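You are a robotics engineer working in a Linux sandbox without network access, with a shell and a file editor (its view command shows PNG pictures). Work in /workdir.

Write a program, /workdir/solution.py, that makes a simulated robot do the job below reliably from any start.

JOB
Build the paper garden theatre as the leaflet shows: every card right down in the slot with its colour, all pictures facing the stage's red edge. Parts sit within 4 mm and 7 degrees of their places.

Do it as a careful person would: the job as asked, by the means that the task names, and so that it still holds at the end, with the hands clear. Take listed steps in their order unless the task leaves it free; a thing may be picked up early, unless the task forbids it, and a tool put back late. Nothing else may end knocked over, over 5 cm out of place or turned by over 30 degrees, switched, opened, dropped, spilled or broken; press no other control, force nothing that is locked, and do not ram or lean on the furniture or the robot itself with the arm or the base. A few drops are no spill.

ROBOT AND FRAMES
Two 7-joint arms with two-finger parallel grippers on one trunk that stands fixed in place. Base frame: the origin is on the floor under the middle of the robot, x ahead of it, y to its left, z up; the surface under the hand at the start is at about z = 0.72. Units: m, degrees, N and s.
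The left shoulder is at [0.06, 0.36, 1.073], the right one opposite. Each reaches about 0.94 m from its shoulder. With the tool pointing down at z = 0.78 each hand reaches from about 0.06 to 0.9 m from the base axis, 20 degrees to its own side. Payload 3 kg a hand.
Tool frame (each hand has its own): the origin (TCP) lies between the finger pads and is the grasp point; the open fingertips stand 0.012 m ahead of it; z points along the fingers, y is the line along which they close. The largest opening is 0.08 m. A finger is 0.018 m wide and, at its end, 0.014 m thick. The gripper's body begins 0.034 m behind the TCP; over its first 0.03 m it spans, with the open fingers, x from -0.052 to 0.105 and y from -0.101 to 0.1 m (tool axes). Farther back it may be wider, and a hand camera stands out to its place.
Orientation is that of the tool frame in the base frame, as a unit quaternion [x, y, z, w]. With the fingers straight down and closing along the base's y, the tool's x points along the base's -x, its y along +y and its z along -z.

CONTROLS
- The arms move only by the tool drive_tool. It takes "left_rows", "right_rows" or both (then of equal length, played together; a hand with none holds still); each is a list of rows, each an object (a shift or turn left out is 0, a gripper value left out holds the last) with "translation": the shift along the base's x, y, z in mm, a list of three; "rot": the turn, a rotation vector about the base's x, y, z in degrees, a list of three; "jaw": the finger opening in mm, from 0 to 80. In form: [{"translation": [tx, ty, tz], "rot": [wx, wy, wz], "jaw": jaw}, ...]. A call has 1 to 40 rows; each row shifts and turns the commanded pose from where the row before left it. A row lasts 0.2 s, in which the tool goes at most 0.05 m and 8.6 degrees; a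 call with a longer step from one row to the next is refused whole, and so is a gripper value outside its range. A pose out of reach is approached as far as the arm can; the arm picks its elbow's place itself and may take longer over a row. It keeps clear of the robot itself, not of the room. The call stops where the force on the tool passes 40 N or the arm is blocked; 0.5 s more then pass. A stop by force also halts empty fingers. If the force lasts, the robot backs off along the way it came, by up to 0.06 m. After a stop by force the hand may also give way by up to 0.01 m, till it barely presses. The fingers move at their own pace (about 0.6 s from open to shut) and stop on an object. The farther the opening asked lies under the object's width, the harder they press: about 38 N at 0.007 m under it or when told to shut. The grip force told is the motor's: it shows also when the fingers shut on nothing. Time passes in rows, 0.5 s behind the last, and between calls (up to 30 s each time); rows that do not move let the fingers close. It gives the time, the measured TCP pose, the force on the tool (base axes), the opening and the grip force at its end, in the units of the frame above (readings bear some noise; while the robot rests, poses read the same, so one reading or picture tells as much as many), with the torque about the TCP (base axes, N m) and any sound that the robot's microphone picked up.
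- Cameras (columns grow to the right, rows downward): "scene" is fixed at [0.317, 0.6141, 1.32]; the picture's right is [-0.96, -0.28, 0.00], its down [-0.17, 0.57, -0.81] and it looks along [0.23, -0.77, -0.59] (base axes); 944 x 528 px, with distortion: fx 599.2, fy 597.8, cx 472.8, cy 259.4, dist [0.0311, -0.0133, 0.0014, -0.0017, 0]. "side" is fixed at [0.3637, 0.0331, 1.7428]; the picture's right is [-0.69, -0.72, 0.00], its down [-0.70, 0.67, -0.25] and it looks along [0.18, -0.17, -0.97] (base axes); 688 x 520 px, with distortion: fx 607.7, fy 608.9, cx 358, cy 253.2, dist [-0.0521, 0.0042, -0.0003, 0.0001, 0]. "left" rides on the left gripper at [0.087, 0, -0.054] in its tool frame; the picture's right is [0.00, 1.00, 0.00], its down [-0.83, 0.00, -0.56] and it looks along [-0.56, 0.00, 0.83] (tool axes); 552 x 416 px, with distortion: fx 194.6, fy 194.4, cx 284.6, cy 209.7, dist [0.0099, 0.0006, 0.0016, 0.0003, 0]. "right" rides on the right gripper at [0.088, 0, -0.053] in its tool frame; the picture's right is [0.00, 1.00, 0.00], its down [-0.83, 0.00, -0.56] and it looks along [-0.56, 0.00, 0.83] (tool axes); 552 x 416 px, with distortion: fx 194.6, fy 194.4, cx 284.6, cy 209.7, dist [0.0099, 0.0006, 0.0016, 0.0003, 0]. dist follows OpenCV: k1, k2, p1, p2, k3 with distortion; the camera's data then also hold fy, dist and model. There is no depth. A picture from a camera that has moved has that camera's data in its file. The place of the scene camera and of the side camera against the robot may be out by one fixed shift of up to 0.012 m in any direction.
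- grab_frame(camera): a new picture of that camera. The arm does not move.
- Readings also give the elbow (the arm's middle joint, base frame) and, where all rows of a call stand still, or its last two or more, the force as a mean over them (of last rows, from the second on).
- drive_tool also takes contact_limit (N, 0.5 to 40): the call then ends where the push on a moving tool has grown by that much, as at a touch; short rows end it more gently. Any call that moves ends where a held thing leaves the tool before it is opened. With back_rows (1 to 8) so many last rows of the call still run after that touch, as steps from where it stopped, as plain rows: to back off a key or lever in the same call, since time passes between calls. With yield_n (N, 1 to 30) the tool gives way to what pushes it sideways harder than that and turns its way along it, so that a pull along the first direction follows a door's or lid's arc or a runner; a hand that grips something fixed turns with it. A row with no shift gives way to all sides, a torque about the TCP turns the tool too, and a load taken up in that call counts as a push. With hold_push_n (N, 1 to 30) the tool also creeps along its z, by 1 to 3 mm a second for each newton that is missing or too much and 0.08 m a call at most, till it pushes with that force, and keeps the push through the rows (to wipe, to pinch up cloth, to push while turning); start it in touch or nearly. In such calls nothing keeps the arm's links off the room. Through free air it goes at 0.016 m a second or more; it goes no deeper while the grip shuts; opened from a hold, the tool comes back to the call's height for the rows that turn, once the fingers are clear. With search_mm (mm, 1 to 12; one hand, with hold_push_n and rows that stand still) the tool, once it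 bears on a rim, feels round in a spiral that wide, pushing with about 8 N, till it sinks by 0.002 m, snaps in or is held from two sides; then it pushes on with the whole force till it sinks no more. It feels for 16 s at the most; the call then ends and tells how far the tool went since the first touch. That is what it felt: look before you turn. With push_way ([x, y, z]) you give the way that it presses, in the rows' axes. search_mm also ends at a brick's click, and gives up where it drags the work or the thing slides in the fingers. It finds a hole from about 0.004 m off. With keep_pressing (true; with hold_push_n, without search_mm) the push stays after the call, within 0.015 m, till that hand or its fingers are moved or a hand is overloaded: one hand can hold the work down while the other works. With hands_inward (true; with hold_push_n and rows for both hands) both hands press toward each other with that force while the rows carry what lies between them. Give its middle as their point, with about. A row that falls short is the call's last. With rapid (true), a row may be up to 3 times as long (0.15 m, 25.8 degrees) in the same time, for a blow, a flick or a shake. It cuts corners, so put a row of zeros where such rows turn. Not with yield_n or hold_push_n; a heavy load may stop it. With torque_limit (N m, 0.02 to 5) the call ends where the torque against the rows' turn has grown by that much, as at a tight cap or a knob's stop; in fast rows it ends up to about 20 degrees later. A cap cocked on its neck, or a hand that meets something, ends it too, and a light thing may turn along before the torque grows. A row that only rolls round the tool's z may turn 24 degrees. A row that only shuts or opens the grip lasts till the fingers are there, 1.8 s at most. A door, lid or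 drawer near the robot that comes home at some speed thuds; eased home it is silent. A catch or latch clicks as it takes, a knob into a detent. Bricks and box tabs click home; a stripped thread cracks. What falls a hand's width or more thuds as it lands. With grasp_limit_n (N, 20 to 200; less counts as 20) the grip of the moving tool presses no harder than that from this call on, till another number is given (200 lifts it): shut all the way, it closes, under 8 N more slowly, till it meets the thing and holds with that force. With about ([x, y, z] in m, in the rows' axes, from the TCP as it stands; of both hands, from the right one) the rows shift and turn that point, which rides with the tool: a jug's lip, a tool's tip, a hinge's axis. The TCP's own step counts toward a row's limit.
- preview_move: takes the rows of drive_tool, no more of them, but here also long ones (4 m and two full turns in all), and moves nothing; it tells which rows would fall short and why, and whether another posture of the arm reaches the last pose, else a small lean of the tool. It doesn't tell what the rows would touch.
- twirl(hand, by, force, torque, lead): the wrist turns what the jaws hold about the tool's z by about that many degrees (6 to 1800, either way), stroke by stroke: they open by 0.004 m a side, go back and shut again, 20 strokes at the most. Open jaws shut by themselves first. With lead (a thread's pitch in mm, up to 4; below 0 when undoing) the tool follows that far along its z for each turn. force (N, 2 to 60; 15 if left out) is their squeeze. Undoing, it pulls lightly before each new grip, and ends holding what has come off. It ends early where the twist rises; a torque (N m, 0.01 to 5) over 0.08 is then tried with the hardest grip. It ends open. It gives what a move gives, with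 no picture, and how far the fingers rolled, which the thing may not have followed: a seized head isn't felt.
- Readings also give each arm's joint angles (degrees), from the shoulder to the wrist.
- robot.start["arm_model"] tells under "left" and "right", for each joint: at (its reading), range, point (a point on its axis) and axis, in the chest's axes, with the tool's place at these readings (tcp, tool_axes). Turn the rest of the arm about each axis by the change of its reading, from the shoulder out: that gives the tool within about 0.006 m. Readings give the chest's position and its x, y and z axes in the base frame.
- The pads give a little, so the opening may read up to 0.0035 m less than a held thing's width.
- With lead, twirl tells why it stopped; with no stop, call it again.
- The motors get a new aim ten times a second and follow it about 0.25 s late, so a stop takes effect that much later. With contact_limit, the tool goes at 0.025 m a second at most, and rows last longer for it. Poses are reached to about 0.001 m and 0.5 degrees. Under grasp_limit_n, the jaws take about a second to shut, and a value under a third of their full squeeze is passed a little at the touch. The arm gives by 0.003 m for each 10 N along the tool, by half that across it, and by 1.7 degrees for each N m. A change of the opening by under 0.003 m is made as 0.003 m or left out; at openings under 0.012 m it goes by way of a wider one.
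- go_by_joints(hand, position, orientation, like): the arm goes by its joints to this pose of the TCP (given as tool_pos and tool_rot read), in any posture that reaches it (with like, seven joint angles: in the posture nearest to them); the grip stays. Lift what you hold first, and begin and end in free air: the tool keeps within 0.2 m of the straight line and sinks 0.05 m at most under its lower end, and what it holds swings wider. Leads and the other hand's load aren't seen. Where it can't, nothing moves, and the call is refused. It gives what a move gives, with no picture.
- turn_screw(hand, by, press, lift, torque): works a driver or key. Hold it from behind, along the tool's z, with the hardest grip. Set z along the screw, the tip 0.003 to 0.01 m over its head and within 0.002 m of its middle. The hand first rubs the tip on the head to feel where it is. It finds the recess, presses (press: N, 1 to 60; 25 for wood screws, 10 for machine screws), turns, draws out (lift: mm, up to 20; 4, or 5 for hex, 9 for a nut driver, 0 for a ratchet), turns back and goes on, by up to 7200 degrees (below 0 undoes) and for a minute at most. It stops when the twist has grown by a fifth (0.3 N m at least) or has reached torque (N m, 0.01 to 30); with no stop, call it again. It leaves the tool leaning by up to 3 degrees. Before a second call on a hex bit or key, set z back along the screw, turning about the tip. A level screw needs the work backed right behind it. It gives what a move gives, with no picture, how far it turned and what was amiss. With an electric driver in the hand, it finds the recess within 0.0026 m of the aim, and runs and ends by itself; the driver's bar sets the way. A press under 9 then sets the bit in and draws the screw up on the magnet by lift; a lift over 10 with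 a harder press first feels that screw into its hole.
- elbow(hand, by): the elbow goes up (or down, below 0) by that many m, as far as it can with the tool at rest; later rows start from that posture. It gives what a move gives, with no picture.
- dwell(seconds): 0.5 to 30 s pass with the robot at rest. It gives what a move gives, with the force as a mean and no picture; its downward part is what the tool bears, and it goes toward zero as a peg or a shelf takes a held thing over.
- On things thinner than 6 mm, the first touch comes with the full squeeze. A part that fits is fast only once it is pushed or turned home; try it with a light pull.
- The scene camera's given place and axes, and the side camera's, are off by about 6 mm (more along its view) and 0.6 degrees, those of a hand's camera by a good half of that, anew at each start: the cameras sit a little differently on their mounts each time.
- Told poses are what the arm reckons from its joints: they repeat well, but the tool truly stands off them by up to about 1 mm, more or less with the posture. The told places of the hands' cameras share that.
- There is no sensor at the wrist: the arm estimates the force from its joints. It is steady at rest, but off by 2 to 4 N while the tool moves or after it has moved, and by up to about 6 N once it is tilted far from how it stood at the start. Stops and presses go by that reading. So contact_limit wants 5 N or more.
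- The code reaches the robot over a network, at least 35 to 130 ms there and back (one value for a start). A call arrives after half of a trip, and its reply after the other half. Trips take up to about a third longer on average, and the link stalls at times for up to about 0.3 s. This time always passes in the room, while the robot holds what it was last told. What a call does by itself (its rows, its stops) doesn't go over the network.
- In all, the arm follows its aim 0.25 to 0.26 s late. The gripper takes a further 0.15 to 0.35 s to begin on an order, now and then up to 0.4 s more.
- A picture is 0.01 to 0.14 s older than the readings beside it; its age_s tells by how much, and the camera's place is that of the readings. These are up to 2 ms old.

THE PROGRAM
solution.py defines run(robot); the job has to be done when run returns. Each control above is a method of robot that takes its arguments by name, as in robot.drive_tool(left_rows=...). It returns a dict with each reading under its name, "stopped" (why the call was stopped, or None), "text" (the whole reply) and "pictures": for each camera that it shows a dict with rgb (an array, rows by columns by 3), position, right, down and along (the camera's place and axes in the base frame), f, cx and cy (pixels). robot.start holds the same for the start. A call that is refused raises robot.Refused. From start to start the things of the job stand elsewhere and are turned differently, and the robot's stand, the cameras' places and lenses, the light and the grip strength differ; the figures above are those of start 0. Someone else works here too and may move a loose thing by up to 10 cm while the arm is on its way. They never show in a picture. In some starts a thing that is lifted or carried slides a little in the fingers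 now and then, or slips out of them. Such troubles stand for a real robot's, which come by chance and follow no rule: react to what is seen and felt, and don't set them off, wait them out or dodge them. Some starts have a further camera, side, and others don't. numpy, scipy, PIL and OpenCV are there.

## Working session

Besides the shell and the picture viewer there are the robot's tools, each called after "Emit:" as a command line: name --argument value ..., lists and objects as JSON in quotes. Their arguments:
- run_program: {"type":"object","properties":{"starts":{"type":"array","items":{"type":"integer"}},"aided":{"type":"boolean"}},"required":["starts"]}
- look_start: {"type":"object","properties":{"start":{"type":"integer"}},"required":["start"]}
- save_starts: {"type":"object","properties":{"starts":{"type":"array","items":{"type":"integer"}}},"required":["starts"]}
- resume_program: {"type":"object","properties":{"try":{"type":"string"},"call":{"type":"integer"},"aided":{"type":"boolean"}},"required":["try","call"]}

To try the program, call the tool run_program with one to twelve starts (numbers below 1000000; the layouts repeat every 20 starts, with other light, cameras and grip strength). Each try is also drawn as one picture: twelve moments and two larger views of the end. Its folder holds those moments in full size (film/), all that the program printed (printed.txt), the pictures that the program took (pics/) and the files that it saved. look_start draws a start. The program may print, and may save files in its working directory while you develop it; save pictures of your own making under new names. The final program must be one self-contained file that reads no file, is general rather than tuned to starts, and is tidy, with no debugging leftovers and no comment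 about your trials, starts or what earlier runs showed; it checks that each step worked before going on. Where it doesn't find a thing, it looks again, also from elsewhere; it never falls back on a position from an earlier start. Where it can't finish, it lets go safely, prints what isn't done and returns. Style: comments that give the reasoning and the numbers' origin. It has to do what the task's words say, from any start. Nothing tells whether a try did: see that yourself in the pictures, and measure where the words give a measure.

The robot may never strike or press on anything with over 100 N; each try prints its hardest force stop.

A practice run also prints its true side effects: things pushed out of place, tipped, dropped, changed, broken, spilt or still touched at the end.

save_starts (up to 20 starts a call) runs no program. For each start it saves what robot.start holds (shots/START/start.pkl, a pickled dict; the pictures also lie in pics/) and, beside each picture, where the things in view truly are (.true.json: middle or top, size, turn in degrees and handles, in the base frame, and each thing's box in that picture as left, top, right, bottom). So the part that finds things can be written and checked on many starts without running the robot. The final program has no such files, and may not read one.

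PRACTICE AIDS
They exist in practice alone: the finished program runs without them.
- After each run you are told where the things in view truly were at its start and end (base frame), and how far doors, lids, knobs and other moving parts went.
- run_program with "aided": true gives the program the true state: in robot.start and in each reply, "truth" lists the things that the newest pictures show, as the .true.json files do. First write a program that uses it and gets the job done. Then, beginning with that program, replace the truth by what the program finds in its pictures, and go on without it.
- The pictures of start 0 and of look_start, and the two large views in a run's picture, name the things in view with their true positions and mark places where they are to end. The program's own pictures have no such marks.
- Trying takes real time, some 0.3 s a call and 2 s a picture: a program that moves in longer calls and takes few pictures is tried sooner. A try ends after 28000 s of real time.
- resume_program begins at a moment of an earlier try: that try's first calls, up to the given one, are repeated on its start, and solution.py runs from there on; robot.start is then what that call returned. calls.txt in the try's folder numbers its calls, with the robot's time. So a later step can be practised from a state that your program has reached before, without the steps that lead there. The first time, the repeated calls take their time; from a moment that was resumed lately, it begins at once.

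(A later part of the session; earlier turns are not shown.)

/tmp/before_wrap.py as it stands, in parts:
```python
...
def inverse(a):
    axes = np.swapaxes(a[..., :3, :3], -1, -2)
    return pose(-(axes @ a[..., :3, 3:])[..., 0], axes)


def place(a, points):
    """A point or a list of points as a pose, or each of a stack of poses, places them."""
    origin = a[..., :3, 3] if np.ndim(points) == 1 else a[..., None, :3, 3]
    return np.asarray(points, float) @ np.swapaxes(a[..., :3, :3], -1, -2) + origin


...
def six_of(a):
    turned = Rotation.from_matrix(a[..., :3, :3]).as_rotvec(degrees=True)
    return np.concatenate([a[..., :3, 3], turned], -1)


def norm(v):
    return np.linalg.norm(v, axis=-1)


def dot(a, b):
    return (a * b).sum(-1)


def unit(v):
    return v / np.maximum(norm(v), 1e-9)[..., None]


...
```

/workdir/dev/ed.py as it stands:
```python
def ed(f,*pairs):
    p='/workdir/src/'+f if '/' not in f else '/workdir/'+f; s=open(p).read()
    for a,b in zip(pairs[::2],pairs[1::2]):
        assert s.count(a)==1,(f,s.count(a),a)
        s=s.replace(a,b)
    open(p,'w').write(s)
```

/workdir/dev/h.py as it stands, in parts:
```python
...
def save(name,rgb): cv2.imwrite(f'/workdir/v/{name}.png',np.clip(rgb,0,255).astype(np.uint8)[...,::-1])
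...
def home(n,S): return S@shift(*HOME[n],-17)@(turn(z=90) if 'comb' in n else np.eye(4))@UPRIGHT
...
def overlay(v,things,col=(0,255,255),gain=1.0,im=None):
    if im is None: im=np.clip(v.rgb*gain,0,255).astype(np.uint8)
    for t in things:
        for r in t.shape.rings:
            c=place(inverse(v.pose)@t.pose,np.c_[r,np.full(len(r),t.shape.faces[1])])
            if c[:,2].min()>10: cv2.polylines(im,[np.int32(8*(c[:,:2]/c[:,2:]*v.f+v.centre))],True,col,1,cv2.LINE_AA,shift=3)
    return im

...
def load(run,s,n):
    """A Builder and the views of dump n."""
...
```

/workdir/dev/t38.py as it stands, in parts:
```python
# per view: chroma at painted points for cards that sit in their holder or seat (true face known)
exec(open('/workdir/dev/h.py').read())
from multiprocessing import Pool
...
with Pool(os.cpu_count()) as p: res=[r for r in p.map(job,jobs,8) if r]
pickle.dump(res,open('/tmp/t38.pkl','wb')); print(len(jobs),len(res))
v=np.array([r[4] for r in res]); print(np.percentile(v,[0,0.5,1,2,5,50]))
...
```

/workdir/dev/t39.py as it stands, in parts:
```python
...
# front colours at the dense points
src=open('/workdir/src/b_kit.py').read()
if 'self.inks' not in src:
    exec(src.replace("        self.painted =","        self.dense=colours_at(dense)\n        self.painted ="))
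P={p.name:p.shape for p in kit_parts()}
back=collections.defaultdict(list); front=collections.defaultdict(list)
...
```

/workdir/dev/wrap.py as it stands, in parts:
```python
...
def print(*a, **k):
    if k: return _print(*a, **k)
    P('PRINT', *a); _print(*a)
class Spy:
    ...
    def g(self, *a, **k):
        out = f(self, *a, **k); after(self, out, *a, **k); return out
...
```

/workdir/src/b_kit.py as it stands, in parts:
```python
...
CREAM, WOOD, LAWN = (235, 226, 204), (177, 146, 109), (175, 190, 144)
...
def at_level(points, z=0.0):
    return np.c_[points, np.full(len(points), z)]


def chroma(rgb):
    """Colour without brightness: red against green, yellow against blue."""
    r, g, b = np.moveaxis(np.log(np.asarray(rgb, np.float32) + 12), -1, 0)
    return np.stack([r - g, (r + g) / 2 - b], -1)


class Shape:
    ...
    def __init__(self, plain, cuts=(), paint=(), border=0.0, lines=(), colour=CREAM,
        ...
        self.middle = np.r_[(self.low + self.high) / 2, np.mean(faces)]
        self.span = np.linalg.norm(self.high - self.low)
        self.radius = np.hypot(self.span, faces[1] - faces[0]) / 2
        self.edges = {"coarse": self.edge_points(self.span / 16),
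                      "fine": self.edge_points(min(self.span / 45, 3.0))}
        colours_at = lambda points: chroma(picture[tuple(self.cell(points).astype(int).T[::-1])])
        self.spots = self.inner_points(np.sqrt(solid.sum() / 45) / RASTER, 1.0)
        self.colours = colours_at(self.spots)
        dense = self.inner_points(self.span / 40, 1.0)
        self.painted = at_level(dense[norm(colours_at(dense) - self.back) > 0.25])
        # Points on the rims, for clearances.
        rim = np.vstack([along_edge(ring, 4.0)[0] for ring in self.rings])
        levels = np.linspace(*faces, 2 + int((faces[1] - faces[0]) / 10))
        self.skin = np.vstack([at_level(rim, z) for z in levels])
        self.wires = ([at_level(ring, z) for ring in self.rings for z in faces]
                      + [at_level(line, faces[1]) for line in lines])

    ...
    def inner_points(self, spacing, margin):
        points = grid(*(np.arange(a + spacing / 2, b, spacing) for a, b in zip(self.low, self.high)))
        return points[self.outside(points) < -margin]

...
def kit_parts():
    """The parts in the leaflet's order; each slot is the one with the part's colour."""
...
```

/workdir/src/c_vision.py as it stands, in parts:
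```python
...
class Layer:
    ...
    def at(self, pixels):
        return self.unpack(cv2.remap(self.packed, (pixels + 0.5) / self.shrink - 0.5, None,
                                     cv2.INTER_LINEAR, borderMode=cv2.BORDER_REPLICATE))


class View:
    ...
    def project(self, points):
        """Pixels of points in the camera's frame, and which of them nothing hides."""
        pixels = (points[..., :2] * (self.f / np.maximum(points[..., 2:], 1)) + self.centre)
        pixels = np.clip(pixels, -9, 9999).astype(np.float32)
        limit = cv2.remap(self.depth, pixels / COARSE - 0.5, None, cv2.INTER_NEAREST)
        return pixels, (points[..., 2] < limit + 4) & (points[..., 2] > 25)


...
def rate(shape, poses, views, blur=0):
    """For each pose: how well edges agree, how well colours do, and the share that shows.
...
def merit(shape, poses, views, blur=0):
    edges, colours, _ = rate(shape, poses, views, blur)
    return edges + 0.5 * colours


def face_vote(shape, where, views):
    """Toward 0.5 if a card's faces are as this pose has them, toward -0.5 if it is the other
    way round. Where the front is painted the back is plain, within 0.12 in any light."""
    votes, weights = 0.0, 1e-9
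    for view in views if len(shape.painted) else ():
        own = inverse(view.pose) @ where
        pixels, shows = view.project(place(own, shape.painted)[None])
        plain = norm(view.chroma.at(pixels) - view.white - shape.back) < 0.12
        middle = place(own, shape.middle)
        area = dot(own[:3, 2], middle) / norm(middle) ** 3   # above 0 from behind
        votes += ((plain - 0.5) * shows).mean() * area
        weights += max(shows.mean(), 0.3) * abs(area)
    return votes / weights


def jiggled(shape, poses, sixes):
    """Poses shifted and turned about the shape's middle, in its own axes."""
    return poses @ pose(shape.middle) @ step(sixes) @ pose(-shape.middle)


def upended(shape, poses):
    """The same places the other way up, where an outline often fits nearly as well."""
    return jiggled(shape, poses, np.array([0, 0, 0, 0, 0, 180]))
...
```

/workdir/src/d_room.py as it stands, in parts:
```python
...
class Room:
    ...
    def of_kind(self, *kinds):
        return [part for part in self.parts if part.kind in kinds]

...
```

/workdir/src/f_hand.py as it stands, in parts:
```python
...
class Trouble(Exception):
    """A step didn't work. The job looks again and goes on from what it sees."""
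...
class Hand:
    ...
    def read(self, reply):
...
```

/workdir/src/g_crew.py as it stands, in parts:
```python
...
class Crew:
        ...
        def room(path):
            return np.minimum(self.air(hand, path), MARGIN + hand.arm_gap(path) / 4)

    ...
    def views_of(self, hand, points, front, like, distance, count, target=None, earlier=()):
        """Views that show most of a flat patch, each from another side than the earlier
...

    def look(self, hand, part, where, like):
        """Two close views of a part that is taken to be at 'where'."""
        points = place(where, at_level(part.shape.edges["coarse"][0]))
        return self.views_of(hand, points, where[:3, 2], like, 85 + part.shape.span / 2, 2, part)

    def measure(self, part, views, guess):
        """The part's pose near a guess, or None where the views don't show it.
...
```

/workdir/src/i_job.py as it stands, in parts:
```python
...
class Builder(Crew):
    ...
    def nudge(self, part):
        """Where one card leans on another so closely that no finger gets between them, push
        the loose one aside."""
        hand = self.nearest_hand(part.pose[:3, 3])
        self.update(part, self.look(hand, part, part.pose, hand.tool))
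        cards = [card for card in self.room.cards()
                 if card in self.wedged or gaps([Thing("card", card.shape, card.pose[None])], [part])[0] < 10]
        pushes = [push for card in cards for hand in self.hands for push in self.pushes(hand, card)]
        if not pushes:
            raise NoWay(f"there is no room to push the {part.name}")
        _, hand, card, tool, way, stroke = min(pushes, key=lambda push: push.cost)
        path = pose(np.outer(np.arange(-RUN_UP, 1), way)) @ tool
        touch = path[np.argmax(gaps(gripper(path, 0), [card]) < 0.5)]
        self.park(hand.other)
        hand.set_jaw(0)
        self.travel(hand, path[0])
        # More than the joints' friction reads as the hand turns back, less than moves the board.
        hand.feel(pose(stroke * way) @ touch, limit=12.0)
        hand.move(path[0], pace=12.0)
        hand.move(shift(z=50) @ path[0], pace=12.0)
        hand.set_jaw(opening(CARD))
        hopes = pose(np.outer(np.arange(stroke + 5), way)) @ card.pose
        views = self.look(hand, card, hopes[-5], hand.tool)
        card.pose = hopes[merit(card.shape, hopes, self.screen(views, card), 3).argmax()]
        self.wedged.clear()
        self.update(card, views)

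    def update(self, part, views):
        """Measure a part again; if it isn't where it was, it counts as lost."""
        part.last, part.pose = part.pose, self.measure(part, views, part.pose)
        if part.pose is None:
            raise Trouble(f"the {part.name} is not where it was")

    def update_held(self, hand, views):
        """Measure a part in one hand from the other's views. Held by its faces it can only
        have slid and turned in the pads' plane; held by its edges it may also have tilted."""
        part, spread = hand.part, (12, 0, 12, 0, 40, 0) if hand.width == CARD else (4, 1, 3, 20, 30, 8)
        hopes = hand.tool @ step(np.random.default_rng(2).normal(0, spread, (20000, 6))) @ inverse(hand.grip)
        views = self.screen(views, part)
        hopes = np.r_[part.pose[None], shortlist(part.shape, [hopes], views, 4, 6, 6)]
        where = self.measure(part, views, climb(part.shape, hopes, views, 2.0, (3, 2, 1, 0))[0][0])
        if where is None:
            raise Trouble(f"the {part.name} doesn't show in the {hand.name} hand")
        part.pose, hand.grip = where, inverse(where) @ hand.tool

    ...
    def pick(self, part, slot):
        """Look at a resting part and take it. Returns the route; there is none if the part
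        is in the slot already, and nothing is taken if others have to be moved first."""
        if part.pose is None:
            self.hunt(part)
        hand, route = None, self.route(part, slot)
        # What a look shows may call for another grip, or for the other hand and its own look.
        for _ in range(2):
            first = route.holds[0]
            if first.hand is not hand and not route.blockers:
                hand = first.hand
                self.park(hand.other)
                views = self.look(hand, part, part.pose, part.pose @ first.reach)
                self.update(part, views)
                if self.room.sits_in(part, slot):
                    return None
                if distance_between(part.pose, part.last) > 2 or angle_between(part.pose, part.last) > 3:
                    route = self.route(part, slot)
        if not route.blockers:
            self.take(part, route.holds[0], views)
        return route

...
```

```bash
cd /workdir && cat > dev/t40.py <<'E'
exec(open('/workdir/dev/h.py').read())
res=pickle.load(open('/tmp/t38.pkl','rb'))
import collections
src=open('/workdir/src/b_kit.py').read()
exec(src.replace("        self.painted =","        self.dense=colours_at(dense)\n        self.painted ="))
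P={p.name:p.shape for p in kit_parts()}
u=unit(chroma(WOOD))
for keep in (1.0,0.8):
  back=collections.defaultdict(list); front=collections.defaultdict(list); votes=[]
  for a,name,flip,rows,old in res:
    sh=P[name]; d=sh.dense-sh.back; V=W=1e-9
    for seen,shows,area in rows:
        if shows.sum()<5: continue
        s=seen.astype(float)[shows]-sh.back; dd=d[shows]
        dd=dd-keep*u*(dd.mean(0)@u); s=s-keep*u*(s.mean(0)@u)
        k=(dd*s).sum()/((dd*dd).sum()+1e-6)
        share=(norm(d[shows])>0.25).sum()/(norm(d)>0.25).sum()
        V+=(0.5-np.clip(k/0.6,0,1))*share*area; W+=max(share,0.3)*abs(area)
        if abs(area)>1e-5 and share>0.2: (back if area>0 else front)[name].append(k)
    votes.append((V/W,a,name))
  q=lambda x:np.percentile(x,[0,2,50,98,100])
  for name in front: print(f'{name:12s} F',q(front[name]),'B',q(back[name]))
  votes.sort(); print(np.percentile([v[0] for v in votes],[0,0.5,1,2,5,50])); print([(round(v[0],2),)+v[1:] for v in votes[:6]])
E
python3 dev/t40.py | sed 's/np.float64//g'
```

```text
bird         F [0.19 0.3  0.68 0.75 0.76] B [-0.05 -0.04  0.    0.03  0.03]
tree         F [0.47 0.58 0.8  0.9  0.92] B [-0.03 -0.03 -0.01  0.02  0.02]
butterfly    F [0.51 0.52 0.66 0.81 0.82] B [-0.03 -0.03  0.01  0.03  0.03]
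lupin        F [0.51 0.56 0.68 0.81 0.81] B [-0.09 -0.06  0.01  0.03  0.03]
tulip        F [0.59 0.63 0.81 0.94 0.95] B [-0.03 -0.03  0.01  0.05  0.06]
daisy        F [0.31 0.32 0.64 0.75 0.75] B [-0.03 -0.03 -0.01  0.05  0.08]
watering can F [0.66 0.68 0.77 0.91 0.93] B [-0.05 -0.05 -0.01  0.01  0.02]
toadstool    F [0.52 0.55 0.68 0.8  0.83] B [-0.04 -0.03  0.01  0.04  0.04]
rose         F [0.55 0.61 0.76 0.85 0.85] B [-0.02 -0.02  0.    0.02  0.02]
gate         F [0.17 0.2  0.42 0.62 0.63] B [-0.16 -0.15 -0.03  0.05  0.05]
backdrop     F [0.48 0.56 0.63 0.71 0.71] B [-0.05 -0.04 -0.    0.09  0.1 ]
green arch   F [0.66 0.66 0.73 0.85 0.87] B [-0.11 -0.11 -0.05  0.04  0.04]
yellow arch  F [0.31 0.35 0.65 0.8  0.82] B [-0.29 -0.2  -0.06  0.1   0.1 ]
purple arch  F [0.29 0.33 0.45 0.51 0.54] B [-0.06 -0.06  0.05  0.11  0.11]
pink arch    F [0.45 0.49 0.63 0.7  0.71] B [-0.16 -0.12  0.04  0.11  0.11]
sign         F [-0.12 -0.1   0.83  1.09  1.13] B [0.02 0.02 0.04 0.11 0.11]
[-0.41 -0.39  0.07  0.16  0.27  0.49]
[((-0.41), (27, 181, 80), 'sign'), ((-0.4), (28, 201, 40), 'sign'), ((-0.4), (28, 201, 82), 'sign'), ((-0.4), (28, 201, 57), 'sign'), ((-0.4), (28, 201, 73), 'sign'), ((-0.4), (28, 201, 90), 'sign')]
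bird         F [0.19 0.3  0.67 0.75 0.76] B [-0.05 -0.04 -0.    0.02  0.03]
tree         F [0.47 0.58 0.8  0.9  0.92] B [-0.03 -0.03 -0.01  0.02  0.02]
butterfly    F [0.52 0.53 0.67 0.81 0.83] B [-0.03 -0.02  0.02  0.03  0.04]
lupin        F [0.51 0.56 0.68 0.81 0.81] B [-0.09 -0.06  0.    0.03  0.03]
tulip        F [0.6  0.63 0.81 0.94 0.95] B [-0.02 -0.02  0.02  0.05  0.06]
daisy        F [0.31 0.32 0.64 0.75 0.75] B [-0.03 -0.03 -0.01  0.05  0.08]
watering can F [0.66 0.68 0.77 0.92 0.93] B [-0.06 -0.06 -0.02  0.01  0.01]
toadstool    F [0.53 0.56 0.69 0.81 0.85] B [-0.04 -0.03  0.01  0.04  0.05]
rose         F [0.56 0.62 0.77 0.85 0.85] B [-0.02 -0.01  0.01  0.02  0.03]
gate         F [0.25 0.28 0.51 0.7  0.72] B [-0.11 -0.1   0.01  0.08  0.09]
backdrop     F [0.48 0.57 0.63 0.7  0.71] B [-0.05 -0.04 -0.    0.09  0.1 ]
green arch   F [0.66 0.66 0.73 0.85 0.87] B [-0.11 -0.11 -0.05  0.04  0.04]
yellow arch  F [0.3  0.51 0.68 0.82 0.86] B [-0.14 -0.14 -0.05  0.11  0.12]
purple arch  F [0.29 0.32 0.44 0.5  0.52] B [-0.08 -0.07  0.05  0.11  0.11]
pink arch    F [0.45 0.5  0.64 0.71 0.73] B [-0.16 -0.12  0.04  0.11  0.11]
sign         F [-0.11 -0.1   0.83  1.09  1.14] B [0.02 0.02 0.04 0.11 0.12]
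[-0.4  -0.39  0.1   0.22  0.31  0.49]
[((-0.4), (27, 181, 80), 'sign'), ((-0.39), (28, 201, 40), 'sign'), ((-0.39), (28, 201, 82), 'sign'), ((-0.39), (28, 201, 57), 'sign'), ((-0.39), (27, 181, 77), 'sign'), ((-0.39), (28, 201, 73), 'sign')]
```

```bash
cd /workdir && cat > /tmp/e3.py <<'E'
exec(open('/workdir/dev/ed.py').read())
ed('b_kit.py','''        dense = self.inner_points(self.span / 40, 1.0)
        self.painted = at_level(dense[norm(colours_at(dense) - self.back) > 0.25])
''','''        self.face = self.inner_points(self.span / 40, 1.0)
        self.inks = colours_at(self.face)
        self.painted = norm(self.inks - self.back) > 0.25
''')
s=open('/workdir/src/c_vision.py').read()
old=s[s.index('def face_vote'):s.index('def jiggled')]
ed('c_vision.py',old,'''def face_vote(shape, where, views):
    """Toward 0.5 if a card's faces are as this pose has them, toward -0.5 if it is the other
    way round. A front shows 0.3 to 0.9 of the strength of its inks, a back 0.1 at most."""
    def tints(colours):
        """Against the plain back, without most of the brown that the wood throws into shade."""
        brown = unit(chroma(WOOD))
        return colours - shape.back - 0.8 * brown * dot(colours.mean(0) - shape.back, brown)

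    votes, weights = 0.0, 1e-9
    for view in views if shape.painted.any() else ():
        own = inverse(view.pose) @ where
        pixels, shows = view.project(place(own, at_level(shape.face))[None])
        share, middle = shows[0, shape.painted].mean(), place(own, shape.middle)
        area = dot(own[:3, 2], middle) / norm(middle) ** 3   # above 0 from behind
        if share:
            inks, seen = tints(shape.inks[shows[0]]), tints(view.chroma.at(pixels)[shows] - view.white)
            votes += (0.5 - np.clip((inks * seen).sum() / (inks * inks).sum() / 0.4, 0, 1)) * share * area
        weights += max(share, 0.3) * abs(area)
    return votes / weights


''')
ed('g_crew.py','''    def look(self, hand, part, where, like):
        """Two close views of a part that is taken to be at 'where'."""
        points = place(where, at_level(part.shape.edges["coarse"][0]))
        return self.views_of(hand, points, where[:3, 2], like, 85 + part.shape.span / 2, 2, part)
''','''    def look(self, hand, part, where, like, earlier=()):
        """Two close views of a part that is taken to be at 'where'."""
        points = place(where, at_level(part.shape.edges["coarse"][0]))
        return self.views_of(hand, points, where[:3, 2], like, 85 + part.shape.span / 2, 2, part, earlier)
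''')
ed('i_job.py','''    def update_held(self, hand, views):
''','''    def inspect(self, hand, part, like):
        """Look at a resting part and measure it, from two more sides if the first views
        don't show it. Returns the views."""
        where, views = part.pose, []
        for _ in range(2):
            views += self.look(hand, part, where, like, views)
            part.last, part.pose = where, self.measure(part, views, where)
            if part.pose is not None:
                return views
        raise Trouble(f"the {part.name} is not where it was")

    def update_held(self, hand, views):
''',
'''        self.update(part, self.look(hand, part, part.pose, hand.tool))
        cards =''','''        self.inspect(hand, part, hand.tool)
        cards =''',
'''                views = self.look(hand, part, part.pose, part.pose @ first.reach)
                self.update(part, views)
''','''                views = self.inspect(hand, part, part.pose @ first.reach)
''',
'''            self.update(part, self.look(hand, part, part.pose, hand.tool))
''','''            self.inspect(hand, part, hand.tool)
''')
E
python3 /tmp/e3.py; grep -n "painted" src/*.py dev/wrap.py | cut -c1-90
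cat > /tmp/q2.py <<'E'
exec(open('/workdir/dev/h.py').read())
for n in (30,33,38,40,76,81,106,116):
    B,views,part,D=load(29,347,n); w=B.measure(part,views,D['guess']); t=home('lupin',B.room.stage.pose)
    print(n,None if w is None else (six_of(inverse(t)@w),np.ravel(rate(part.shape,w[None],views)),merit(part.shape,w[None],views,1),round(face_vote(part.shape,w,views),2)))
E
python3 /tmp/q2.py | sed 's/array//g; s/, dtype=float32//g'; awk '/route lupin/{f=1} /HOME lupin/{f=0} f' runs/029_start335/log.txt | grep -v "STOP\|elbow" | cut -c1-170 | awk '!/sink/ || !(c++%4)' | head -60
```

```text
src/b_kit.py:102:        self.painted = norm(self.inks - self.back) > 0.25
src/c_vision.py:191:    for view in views if shape.painted.any() else ():
src/c_vision.py:194:        share, middle = shows[0, shape.painted].mean(), place(own, sha
30 (([ 0.34, -0.2 ,  0.74, -1.38, -0.  , -0.  ]), ([0.42, 0.33, 0.88]), ([0.56]), np.float64(0.46))
33 (([ 0.21, -0.27, -0.65, -0.  ,  0.  , -0.  ]), ([0.55, 0.29, 0.86]), ([0.65]), np.float64(0.45))
38 (([ 0.28, -0.27, -0.59,  0.  ,  0.  , -0.  ]), ([0.55, 0.29, 0.78]), ([0.66]), np.float64(0.43))
40 (([-0.09, -0.19, -0.77,  0.  ,  0.  ,  0.  ]), ([0.53, 0.3 , 0.88]), ([0.64]), np.float64(0.46))
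76 (([-1.28,  0.69,  0.78, -1.33,  0.  , -0.  ]), ([0.5 , 0.25, 0.89]), ([0.53]), np.float64(0.45))
81 (([-0.14,  0.22, -0.38, -0.83,  0.  , -0.  ]), ([0.5 , 0.25, 0.88]), ([0.54]), np.float64(0.45))
106 (([-0.12,  0.36, -0.19, -1.29,  0.  , -0.  ]), ([0.45, 0.32, 0.88]), ([0.51]), np.float64(0.46))
116 (([-0.16, -0.03, -0.56, -0.54,  0.  , -0.  ]), ([0.45, 0.34, 0.88]), ([0.53]), np.float64(0.46))
[232 410s 837r] route lupin right(0,58) z[ 0. -1.  0.] w3 k0 T0 25 blockers [] 0cpu
[242 424s 849r]   measure 26 lupin [-1.1 -1.7 -2.3 -0.   0.2 -0. ] e0.58 c0.62 v0.91 [0.99, 0.61] 
[242 424s 849r] route lupin right(0,58) z[ 0. -1.  0.] w3 k0 T0 27 blockers [] 0cpu
[245 428s 854r]   measure 28 lupin [-0.   0.9  1.2  0.   0.   0. ] e0.60 c0.57 v0.91 [0.94, 0.67, 0.13] 
[252 442s 869r]   lift [0.7 1.7 1.6] [-0.6  0.   1.2]
[252 442s 869r]   took lupin jaw 1.8 [0.5 0.  0.6 0.  0.1 0. ] [-27.6, 15.9, 0.7, 145.6, -0.6, 18.5, -116.3] 
[256 449s 879r]   register 29 True [610.32, -220.33, 744.06, 0.05, 0.0, -0.19] [-0.2, 0.2, -0.4, -0.0, 0.0, -0.0] e0.85
[260 456s 893r]   sink 14.0 [1.1 0.1] [0.2, -1.1, 1.6] 
[261 457s 897r] PRINT the lupin doesn't go into its slot; looking again
[268 472s 924r]   register 30 True [611.41, -219.97, 743.43, 0.03, -0.0, 0.04] [1.1, 0.4, -0.6, -0.0, -0.0, 0.2] e0.55
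[280 496s 959r]   measure 31 lupin [-0.2  0.2  0.4 -2.3  4.6  1.2] e0.66 c0.53 v0.85 [0.84, 0.84] 
[284 505s 972r] route lupin right(0,74) z[ 0. -1.  0.] w3 k0 T0 32 blockers [] 0cpu
[287 510s 980r]   register 33 True [610.27, -220.62, 744.1, 0.03, 0.0, -0.18] [-1.1, -0.7, 0.7, -0.0, 0.0, -0.2] e0.83
[310 540s 1026r]   sink 9.5 [1.4 0.3] [0.5, 0.2, 2.3] 
[329 564s 1062r] PRINT the lupin doesn't go into its slot; looking again
[335 574s 1079r]   register 34 True [610.78, -219.3, 743.97, 0.02, -0.01, 0.03] [0.5, 1.3, -0.1, -0.0, -0.0, 0.2] e0.55
[344 588s 1096r] UNWIND left True [-124.2   34.   138.   144.   -26.5   60.    21. ]
[356 608s 1122r]   measure 35 lupin [-0.3  0.1  1.1 -2.7  7.1  0.3] e0.63 c0.58 v0.81 [0.9, 0.79] 
[361 618s 1133r] route lupin right(0,72) z[ 0. -1.  0.] w3 k0 T0 36 blockers [] 0cpu
[364 623s 1141r]   register 37 True [610.4, -220.42, 744.03, 0.02, 0.0, -0.15] [-0.4, -1.1, 0.1, -0.0, 0.0, -0.2] e0.83
[369 630s 1151r]   sink 10.6 [-0.3  0.2] [0.3, 0.0, 1.7] 
[393 660s 1196r]   sink 10.5 [1.1 0.2] [0.5, 0.3, 1.9] 
[406 676s 1220r] PRINT the lupin doesn't go into its slot; looking again
[411 685s 1234r]   register 38 True [611.05, -219.51, 743.89, 0.02, -0.0, 0.05] [0.6, 0.9, -0.1, -0.0, -0.0, 0.2] e0.54
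[420 699s 1250r] UNWIND left True [-125.2   33.4  138.8  143.8  -25.4   59.7   20.4]
[432 718s 1276r]   measure 39 lupin [-0.3 -0.4 -1.1 -0.3  7.4  0.7] e0.62 c0.58 v0.81 [0.87, 0.79] 
[437 728s 1288r] route lupin right(0,72) z[ 0. -1.  0.] w3 k0 T0 40 blockers [] 0cpu
[440 734s 1295r]   register 41 True [610.57, -220.29, 744.29, 0.02, 0.0, -0.15] [-0.5, -0.8, 0.4, 0.0, 0.0, -0.2] e0.83
[451 748s 1316r]   sink 10.8 [0.5 0.1] [1.0, 1.0, 1.9] 
[475 778s 1365r]   sink 10.6 [0.6 0.1] [1.1, 0.8, 1.6] 
[482 787s 1380r] PRINT the lupin doesn't go into its slot; looking again
[487 796s 1396r]   register 42 True [610.92, -219.13, 744.03, 0.01, -0.0, -0.11] [0.3, 1.2, -0.3, -0.0, -0.0, 0.0] e0.54
[500 821s 1432r]   measure 43 lupin [-0.5  0.3  1.8 -1.5 -0.3 -0. ] e0.64 c0.61 v0.81 [0.86, 0.87] 
[504 830s 1443r] route lupin right(-0,71) z[ 0. -1.  0.] w3 k0 T0 44 blockers [] 0cpu
[507 835s 1450r]   register 45 True [610.55, -220.2, 744.05, 0.01, -0.0, -0.16] [-0.4, -1.1, 0.0, 0.0, 0.0, -0.0] e0.83
[524 857s 1485r]   sink 11.0 [0.2 0.5] [0.7, 0.7, 1.9] 
[548 887s 1531r]   sink 10.8 [1.2 0.1] [0.1, 0.9, 1.0] 
[549 888s 1533r] PRINT the lupin doesn't go into its slot; looking again
[554 897s 1548r]   register 46 True [610.96, -219.33, 743.91, 0.01, -0.01, 0.02] [0.4, 0.9, -0.1, -0.0, -0.0, 0.2] e0.53
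[567 922s 1580r]   measure 47 lupin [-0.9 -0.3 -0.4 -0.2  3.8 -0.9] e0.68 c0.50 v0.84 [0.85, 0.86] 
[573 933s 1602r] route lupin right(1,71) z[-0. -1.  0.] w3 k0 T0 48 blockers [] 9cpu
[576 947s 1621r]   register 49 True [610.47, -220.24, 744.16, 0.01, -0.0, -0.17] [-0.5, -0.9, 0.3, 0.0, 0.0, -0.2] e0.84
[599 977s 1664r]   sink 10.6 [ 0.6 -0.1] [0.8, 0.6, 1.9] 
[618 1001s 1703r] PRINT the lupin doesn't go into its slot; looking again
[623 1010s 1717r]   register 50 True [610.86, -219.18, 743.73, 0.0, -0.01, -0.06] [0.4, 1.1, -0.4, -0.0, -0.0, 0.1] e0.54
[636 1034s 1750r]   measure 51 lupin [-0.3 -0.   0.9 -1.3  0.7 -0.5] e0.64 c0.61 v0.80 [0.86, 0.88] 
[640 1042s 1770r] route lupin right(0,71) z[ 0. -1.  0.] w3 k0 > left(0,31) z[ 1. -0.  0.] w3 k0 > right(3,61) z[-0.2 -1.   0. ] w3 k0 T0 52 blockers [] 9cpu
[648 1067s 1801r]   measure 53 lupin [-0.4 -0.3  0.1 -0.2  1.3 -0.3] e0.76 c0.56 v0.96 [0.87, 1.05] 
[650 1069s 1807r]   measure 54 lupin [-0.1 -0.5 -0.2 -0.1  0.4 -0. ] e0.76 c0.55 v0.96 [0.86, 1.05, 0.37] 
[660 1091s 1838r]   took lupin jaw 3.2 [ 0.3  0.   0.6  0.  -0.1  0. ] [-93.1, -33.2, 140.2, 111.6, 64.9, 34.3, -83.3] 
[667 1101s 1861r]   measure 55 lupin [-1.7  2.1  0.1  0.7  2.6 -1.7] e0.53 c0.46 v0.47 [0.35, 0.72] 
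[669 1104s 1868r]   measure 56 lupin [-0.1 -0.1  0.4 -0.3  2.9 -0.2] e0.53 c0.48 v0.48 [0.33, 0.72, 0.13] 
[679 1124s 1900r]   took lupin jaw 2.4 [ 0.8  0.  -0.6 -0.  -0.2  0. ] [-36.1, 12.3, 37.9, 143.4, 77.8, 64.7, 27.6] 
[682 1128s 1906r]   register 57 True [610.41, -220.8, 743.9, 0.0, -0.01, -0.15] [-0.4, -1.6, 0.2, 0.0, 0.0, -0.1] e0.76
[687 1136s 1919r]   sink 0.9 [-0.2  0. ] [1.3, 1.4, 1.7] 
[696 1145s 1928r]   measure 58 lupin [-0.4 -0.1 -0.4 -0.   0.  -0. ] e0.58 c0.71 v0.91 [0.98, 0.68] 
```

```bash
cd /workdir; for s in 313 335; do echo == $s; awk '/HOME pink/{f=1} /HOME left comb/{f=0} f' runs/029_start$s/log.txt | grep -v "STOP\|elbow" | sed 's/ [0-9]*s [0-9]*r\]/]/; s/  */ /g' | cut -c1-135 | awk '!/sink/ || !(c++%2)' | head -48; done
```

```text
== 313
[684] HOME pink arch None
[684] route right comb left(-45,28) z[ 0. -1. 0.] w3 k0 T0 100 blockers [] 1cpu
[689] measure 101 right comb [-1.6 -2.7 4. -0. 0.4 -0. ] e0.59 c0.71 v0.99 [0.89, 0.91] 
[689] route right comb left(13,25) z[ 0.3 -0.9 0. ] w3 k0 T0 102 blockers [] 1cpu
[695] measure 103 right comb [ 0. -0.6 -0.3 0. 0. 0. ] e0.59 c0.71 v0.97 [0.89, 0.9, 0.17] 
[702] lift [ 0.6 -1.1 0.8] [ 0.8 -1. -0.3]
[702] took right comb jaw 3.2 [ 0. -0. -0.9 -0. -0.4 -0. ] [-16.6, 47.7, 19.9, 103.8, -52.4, 16.5, -136.1] 
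[705] register 104 True [763.61, -20.57, 743.68, 0.06, 0.11, 0.33] [3.1, -5.0, 0.7, 0.0, -0.0, -0.0] e0.33
[710] sink 6.8 [0.3 0.1] [-0.3, -1.1, 1.2] 
[714] sink 7.0 [ 0.4 -0.6] [0.4, 0.1, 12.0] 
[718] sink 6.9 [0.9 0.8] [0.0, 1.5, 11.7] 
[722] sink 6.8 [ 0.2 -0.1] [1.1, -0.6, 12.0] 
[726] sink 6.8 [ 0.2 -1.1] [-0.4, -3.0, 14.2] 
[727] PRINT the right comb doesn't go into its slot; looking again
[733] register 105 True [758.99, -19.82, 743.02, 0.06, 0.11, 0.08] [-4.6, 0.8, -0.7, -0.0, -0.0, -0.3] e0.37
[749] UNWIND right True [ 126.3 32.8 -139.7 143.8 24.7 59.7 -19.4]
[761] measure 106 right comb [-0.4 -0.2 -0.7 1.7 -0.1 -0. ] e0.72 c0.61 v0.95 [1.04, 0.65] 
[763] route right comb left(11,23) z[ 0.3 -0.9 0. ] w3 k0 > right(-19,13) z[0. 1. 0.] w3 k0 > left(-45,16) z[ 0. -1. 0.] w3 k0 T0 107 b
[774] measure 108 right comb [-0.1 0.1 -0.3 0.6 0.1 0.1] e0.73 c0.68 v0.96 [0.9, 1.04] 
[777] measure 109 right comb [-0.3 0. -0.3 0.3 -0. -0.1] e0.73 c0.67 v0.96 [0.9, 1.04, 0.34] 
[788] took right comb jaw 3.2 [-0.6 0. 0.5 0. 0. 0. ] [29.0, 48.7, -16.0, 85.5, 87.2, 95.7, 46.1] 
[795] measure 110 right comb [-0.8 0.1 -0.9 -0.6 -1.3 -0.2] e0.56 c0.60 v0.94 [0.93, 0.6] 
[799] measure 111 right comb [ 0.2 0.3 0.4 -0.9 0.3 0.3] e0.56 c0.61 v0.91 [0.94, 0.63, 0.32] 
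[809] took right comb jaw 3.2 [-0.4 0. 0.4 0. -0.3 0. ] [2.3, 46.9, 10.0, 106.5, 106.7, 95.5, -146.2] 
[815] register 112 True [762.59, -20.55, 743.1, 0.06, 0.11, 0.16] [3.6, -0.7, 0.1, 0.0, -0.0, 0.1] e0.28
[826] sink 16.8 [ 0.7 -0.1] [-0.6, 0.0, 1.3] 
[838] sink 16.5 [1.3 0.1] [0.7, -0.8, 0.6] 
[850] sink 16.5 [0.2 0.4] [1.2, -1.0, 1.7] 
[863] measure 113 right comb [ 0.1 -3.4 -0.4 0. 0. 0. ] e0.68 c0.70 v0.88 [0.88, 1.05] 
[863] HOME right comb None
[863] route left comb left(13,25) z[ 0.2 -1. 0. ] w3 k0 T0 114 blockers [] 1cpu
[874] measure 115 left comb [-4.6 -3.5 -0.9 4.6 0.4 -0. ] e0.72 c0.72 v0.90 [0.91, 1.13] 
[874] route left comb left(13,25) z[ 0.2 -1. 0. ] w3 k0 T0 116 blockers [] 0cpu
[877] measure 117 left comb [-0.6 -0.8 -0.9 -4.6 -0. 0. ] e0.67 c0.72 v0.90 [0.9, 1.05, 0.65] 
[884] lift [ 1.1 -1.8 0.9] [ 0.1 -1.7 1.1]
[884] took left comb jaw 3.2 [ 0.5 0. 0.2 0. 0.4 -0. ] [-6.4, 45.2, 7.9, 102.2, -14.0, 23.6, 11.2] 
[887] register 118 False [762.59, -20.55, 743.1, 0.06, 0.11, 0.16] [0.0, 0.0, 0.0, 0.0, 0.0, 0.0] e0.01
[887] PRINT the stage doesn't show where it was; looking again
[897] UNWIND right True [ 57.3 -50.3 -57.5 141.5 -44.8 71.8 35.4]
[899] register 119 True [759.64, -19.43, 742.32, 0.06, 0.1, 0.04] [-3.0, 1.1, -0.8, 0.0, -0.0, -0.1] e0.39
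[907] measure 120 left comb [-0.5 -0.4 -0.4 -1.1 -0.4 0.1] e0.72 c0.64 v0.73 [1.06, 0.64] 
[909] route left comb left(10,21) z[ 0.2 -1. 0. ] w3 k0 > right(-19,16) z[0. 1. 0.] w3 k0 > left(13,25) z[ 0.2 -1. 0. ] w3 k0 T0 121 bl
[918] measure 122 left comb [-0.4 -0.6 0.1 -0.4 -0.1 -0.3] e0.71 c0.67 v0.95 [0.98, 0.97] 
[920] measure 123 left comb [-0. 0.1 -0. -0.3 0. -0. ] e0.71 c0.67 v0.95 [0.98, 0.96, 0.3] 
[930] took left comb jaw 3.2 [ 0. 0. -0.1 0. 0.3 0. ] [11.9, 35.9, 3.5, 108.5, 98.1, 75.6, 35.6] 
[938] measure 124 left comb [-0.4 0.2 0.7 -0.9 0.4 -0.7] e0.77 c0.62 v0.93 [0.99, 1.01] 
[941] measure 125 left comb [-0.2 0.1 0.3 0.1 0.4 -0.5] e0.77 c0.61 v0.93 [1.0, 0.99, 0.33] 
[951] took left comb jaw 3.2 [ 0.1 0. 0.2 -0. -0.3 -0. ] [11.8, 27.0, 7.8, 122.0, 126.5, 62.1, -157.2] 
== 335
[1049] HOME pink arch None
[1049] route right comb right(13,25) z[ 0.2 -1. 0. ] w3 k0 T0 117 blockers [] 2cpu
[1055] measure 118 right comb [-1. -0.6 -1.2 0. -0. -0. ] e0.76 c0.77 v0.92 [1.09, 1.07] 
[1058] measure 119 right comb [ 0.1 1. 0.5 -0. 0. 0. ] e0.78 c0.77 v0.92 [1.08, 1.11, 0.31] 
[1065] lift [-0.2 -0.7 -0.5] [0.6 2. 0.1]
[1065] took right comb jaw 2.1 [-0.5 0. 0.1 -0. -0.2 0. ] [69.7, 54.2, -31.8, 93.5, 31.7, 34.3, 24.8] 
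[1069] register 120 True [610.63, -221.07, 744.33, 0.02, 0.03, 0.04] [0.1, -0.2, 0.2, -0.0, 0.0, 0.1] e0.55
[1074] sink 10.6 [0.1 0.4] [0.0, 0.5, 1.2] 
[1078] sink 6.6 [-0.6 -0.6] [1.3, 0.4, 1.3] 
[1082] sink 6.8 [-0.4 0.6] [0.6, -0.3, 5.3] 
[1086] sink 6.7 [0.2 0.1] [1.0, -0.9, 8.5] 
[1090] sink 6.5 [ 0.3 -0.6] [0.0, -1.2, 1.6] 
[1091] PRINT the right comb doesn't go into its slot; looking again
[1106] register 126 True [611.29, -219.11, 743.99, 0.02, 0.03, 0.21] [0.7, 2.0, -0.3, 0.0, -0.0, 0.2] e0.37
[1118] measure 127 right comb [-0.3 0.2 0. 1.2 0.6 -0. ] e0.76 c0.68 v0.95 [0.95, 1.05] 
[1122] route right comb right(14,34) z[ 0.2 -1. 0. ] w3 k0 T0 128 blockers [] 0cpu
[1126] register 129 True [610.93, -220.89, 744.21, 0.02, 0.03, 0.05] [-0.4, -1.8, 0.2, -0.0, 0.0, -0.2] e0.45
[1138] measure 130 right comb [-0.5 -1.2 -0.4 0. 0. -0. ] e0.71 c0.75 v0.87 [1.05, 0.98] 
[1138] HOME right comb None
[1138] route left comb right(13,25) z[ 0.2 -1. 0. ] w3 k0 T0 131 blockers [] 2cpu
[1143] measure 132 left comb [-0.3 -0.6 -1.6 0. -0.1 -0. ] e0.80 c0.79 v0.93 [1.12, 1.12] 
[1146] measure 133 left comb [ 0. 0.2 0.3 -0. -0. -0. ] e0.80 c0.79 v0.92 [1.11, 1.13, 0.31] 
[1153] lift [-0.7 -1. 1.5] [ 1.4 -0.6 0.8]
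[1153] took left comb jaw 3.2 [ 0.1 -0. 0.2 0. -0.1 -0. ] [68.1, 57.8, -29.3, 84.7, 27.4, 37.9, 31.5] 
[1155] PRINT the left comb slipped out of the right hand; looking again
[1161] register 134 True [610.8, -220.6, 743.74, 0.02, 0.03, 0.02] [-0.1, 0.3, -0.5, -0.0, -0.0, -0.0] e0.55
[1175] spot 135 left comb [0.79, 0.79, 0.79, 0.78, 0.78] 
[1181] measure 136 left comb [ 0.3 -1.2 0.6 -3.6 0.3 -0.5] e0.68 c0.55 v0.63 [0.4, 0.43, 0.39, 0.13, 0.54, 0.38, 0.84, 0.65] 
[1181] route left comb right(-52,31) z[ 0.9 -0.5 0. ] w3 k0 T0 137 blockers [] 9cpu
[1190] measure 138 left comb [-1. 1.7 -0.1 0. 0. -0. ] e0.75 c0.57 v1.00 [1.06, 0.83] 
[1195] measure 139 left comb [-0. -0.1 0.1 -0. -0. -0. ] e0.76 c0.56 v1.00 [1.06, 0.82, 0.27] 
[1202] lift [-0.3 0.6 1.1] [-0.2 1.2 0.1]
[1202] took left comb jaw 3.2 [ 0.2 0. 0. -0. -0.1 -0. ] [52.0, 32.6, -17.9, 130.1, -137.7, 39.6, -6.1] 
[1205] register 140 False [610.8, -220.6, 743.74, 0.02, 0.03, 0.02] [0.0, 0.0, 0.0, 0.0, 0.0, 0.0] e0.21
[1205] PRINT the stage doesn't show where it was; looking again
[1212] register 141 True [611.28, -220.0, 743.23, 0.02, 0.03, 0.08] [0.5, 0.6, -0.5, 0.0, -0.0, 0.1] e0.47
[1221] UNWIND left True [-125.3 33.2 139. 143.6 -25.3 60.2 20.4]
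[1236] measure 142 left comb [-0.1 -0.7 -0.3 4. 0. 0.2] e0.71 c0.74 v0.94 [1.01, 0.93] 
[1239] route left comb right(-52,33) z[ 0.9 -0.5 0. ] w3 k0 T0 143 blockers [] 0cpu
[1247] register 144 False [611.28, -220.0, 743.23, 0.02, 0.03, 0.08] [0.0, 0.0, 0.0, 0.0, 0.0, 0.0] e0.18
[1252] sink 1.3 [-0.1 -0.6] [1.1, 1.2, 1.2] 
[1260] measure 145 left comb [-1.3 0.3 0.4 0. 0. 0. ] e0.77 c0.68 v0.89 [1.04, 1.04] 
```

```bash
cd /workdir && cat > dev/t41.py <<'E'
import re,glob,numpy as np,ast
rows=[]
for f in sorted(glob.glob('/workdir/runs/02[3-9]_*/log.txt')):
    if re.search('02[78]_',f): continue
    L=open(f).read().splitlines(); regs=[]; wide=0; kind=''
    for l in L:
        if re.search(r'HOME (backdrop|\w+ arch)',l): wide+=1
        m=re.search(r'\] route ([a-z ]+?) (left|right)\(',l)
        if m: kind='comb' if 'comb' in m[1] else 'sign' if 'sign' in m[1] else 'wide' if 'arch' in m[1] or 'back' in m[1] else 'fig'
        m=re.search(r'register (\d+) (True|False) (\[.*?\]) (\[.*?\]) e(-?[\d.]+)',l)
        if m: regs.append((int(m[1]),m[2]=='True',np.array(ast.literal_eval(m[3])),float(m[5]),kind,wide))
    good=[r for r in regs if r[3]>0.5]
    for r in regs:
        near=sorted(good,key=lambda g:abs(g[0]-r[0]))[:7]
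        ref=np.median([g[2] for g in near],0)
        rows.append((f[14:26],r[0],r[1],r[3],r[4],r[5],np.round((r[2]-ref)[[0,1,2,5]],1)))
for kind in ('fig','wide','comb','sign'):
    R=[r for r in rows if r[4]==kind]; print(kind,len(R),'false',sum(not r[2] for r in R))
    for lo,hi in ((0.25,0.33),(0.33,0.4),(0.4,0.5),(0.5,0.6),(0.6,1)):
        E=np.array([np.abs(r[6]) for r in R if r[2] and lo<=r[3]<hi])
        if len(E): print('  ',lo,len(E),'med',np.median(E,0).round(1),'p90',np.percentile(E,90,axis=0).round(1),'max',E.max(0))
for r in rows:
    if r[2] and np.abs(r[6][:2]).max()>2.2: print(*r)
E
python3 dev/t41.py
```

```text
fig 376 false 4
   0.4 2 med [0.8 0.2 0.4 0.2] p90 [1.  0.2 0.6 0.2] max [1.  0.2 0.6 0.2]
   0.5 10 med [0.3 0.6 0.2 0.1] p90 [0.5 1.  0.6 0.2] max [0.9 1.1 0.8 0.4]
   0.6 360 med [0.1 0.2 0.1 0. ] p90 [0.5 0.6 0.3 0.1] max [40.4 13.5  1.7  5.4]
wide 188 false 0
   0.25 1 med [0.  0.5 0.5 0. ] p90 [0.  0.5 0.5 0. ] max [0.  0.5 0.5 0. ]
   0.4 3 med [0.5 0.5 0.8 0. ] p90 [0.7 0.7 1.  0.2] max [0.7 0.8 1.1 0.3]
   0.5 23 med [0.2 0.2 0.2 0. ] p90 [0.8 1.  0.9 0.1] max [1.1 1.3 1.1 0.3]
   0.6 161 med [0.1 0.1 0.1 0. ] p90 [0.3 0.5 0.5 0.1] max [1.8 3.6 1.3 0.4]
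comb 79 false 5
   0.25 4 med [0.3 0.4 0.2 0.1] p90 [1.7 2.8 0.3 0.1] max [2.2 3.7 0.4 0.1]
   0.33 6 med [1.1 2.8 0.4 0.2] p90 [3.  3.6 0.7 0.3] max [3.2 3.7 0.7 0.4]
   0.4 12 med [0.5 0.4 0.4 0.1] p90 [1.1 1.9 0.9 0.3] max [4.  3.5 1.3 0.3]
   0.5 44 med [0.3 0.2 0.1 0.1] p90 [0.8 0.7 0.6 0.2] max [0.9 1.  1.2 0.4]
   0.6 8 med [0.3 0.2 0.3 0. ] p90 [0.6 0.5 0.6 0. ] max [0.8 0.6 0.7 0.1]
sign 38 false 1
   0.25 1 med [0.4 0.3 0.1 0.4] p90 [0.4 0.3 0.1 0.4] max [0.4 0.3 0.1 0.4]
   0.33 1 med [0.4 0.5 0.1 0.3] p90 [0.4 0.5 0.1 0.3] max [0.4 0.5 0.1 0.3]
   0.4 6 med [0.8 0.8 0.4 0.2] p90 [1.4 1.  1.6 0.4] max [1.5 1.  2.2 0.4]
   0.5 19 med [0.2 0.4 0.2 0.1] p90 [0.5 1.  0.4 0.4] max [1.3 1.2 0.5 0.4]
   0.6 10 med [0.4 0.3 0.2 0. ] p90 [0.8 0.8 0.5 0.2] max [0.8 3.1 0.8 0.4]
024_start131 42 True 0.75 fig 0 [40.4 13.5  0.1  5.4]
026_start177 26 True 0.82 fig 0 [ 0.2 -2.4 -0.6  0.1]
029_start313 67 True 0.68 wide 0 [-0.3 -3.5  1.3  0.3]
029_start313 74 True 0.68 wide 1 [-1.  -3.6  0.9 -0.2]
029_start313 104 True 0.33 comb 5 [ 3.2 -3.7  0.7  0.1]
029_start313 105 True 0.37 comb 5 [-1.4 -2.9  0.  -0.1]
029_start313 112 True 0.28 comb 5 [ 2.2 -3.7  0.1 -0. ]
029_start313 119 True 0.39 comb 5 [-0.8 -2.6 -0.7 -0.2]
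029_start313 126 True 0.44 comb 5 [ 4.  -3.5  0.3 -0.1]
029_start313 128 True 0.35 comb 5 [ 2.9 -3.4  0.2  0.1]
029_start313 135 True 0.6 sign 5 [-0.8 -3.1  0.5 -0.1]
```

```bash
cd /workdir && cat > /tmp/q3.py <<'E'
exec(open('/workdir/dev/h.py').read())
ims=[]
for s,n in ((313,104),(313,112),(313,118),(335,140)):
    B,views,part,D=load(29,s,n); v=views[0]
    im=overlay(v,[B.room.stage]+B.room.of_kind('wide'),gain=1.3)
    ims.append(cv2.resize(im,None,fx=0.6,fy=0.6,interpolation=cv2.INTER_AREA))
save('a',np.vstack([np.hstack(ims[:2]),np.hstack(ims[2:])]))
E
python3 /tmp/q3.py
```

```text
(no output)
```

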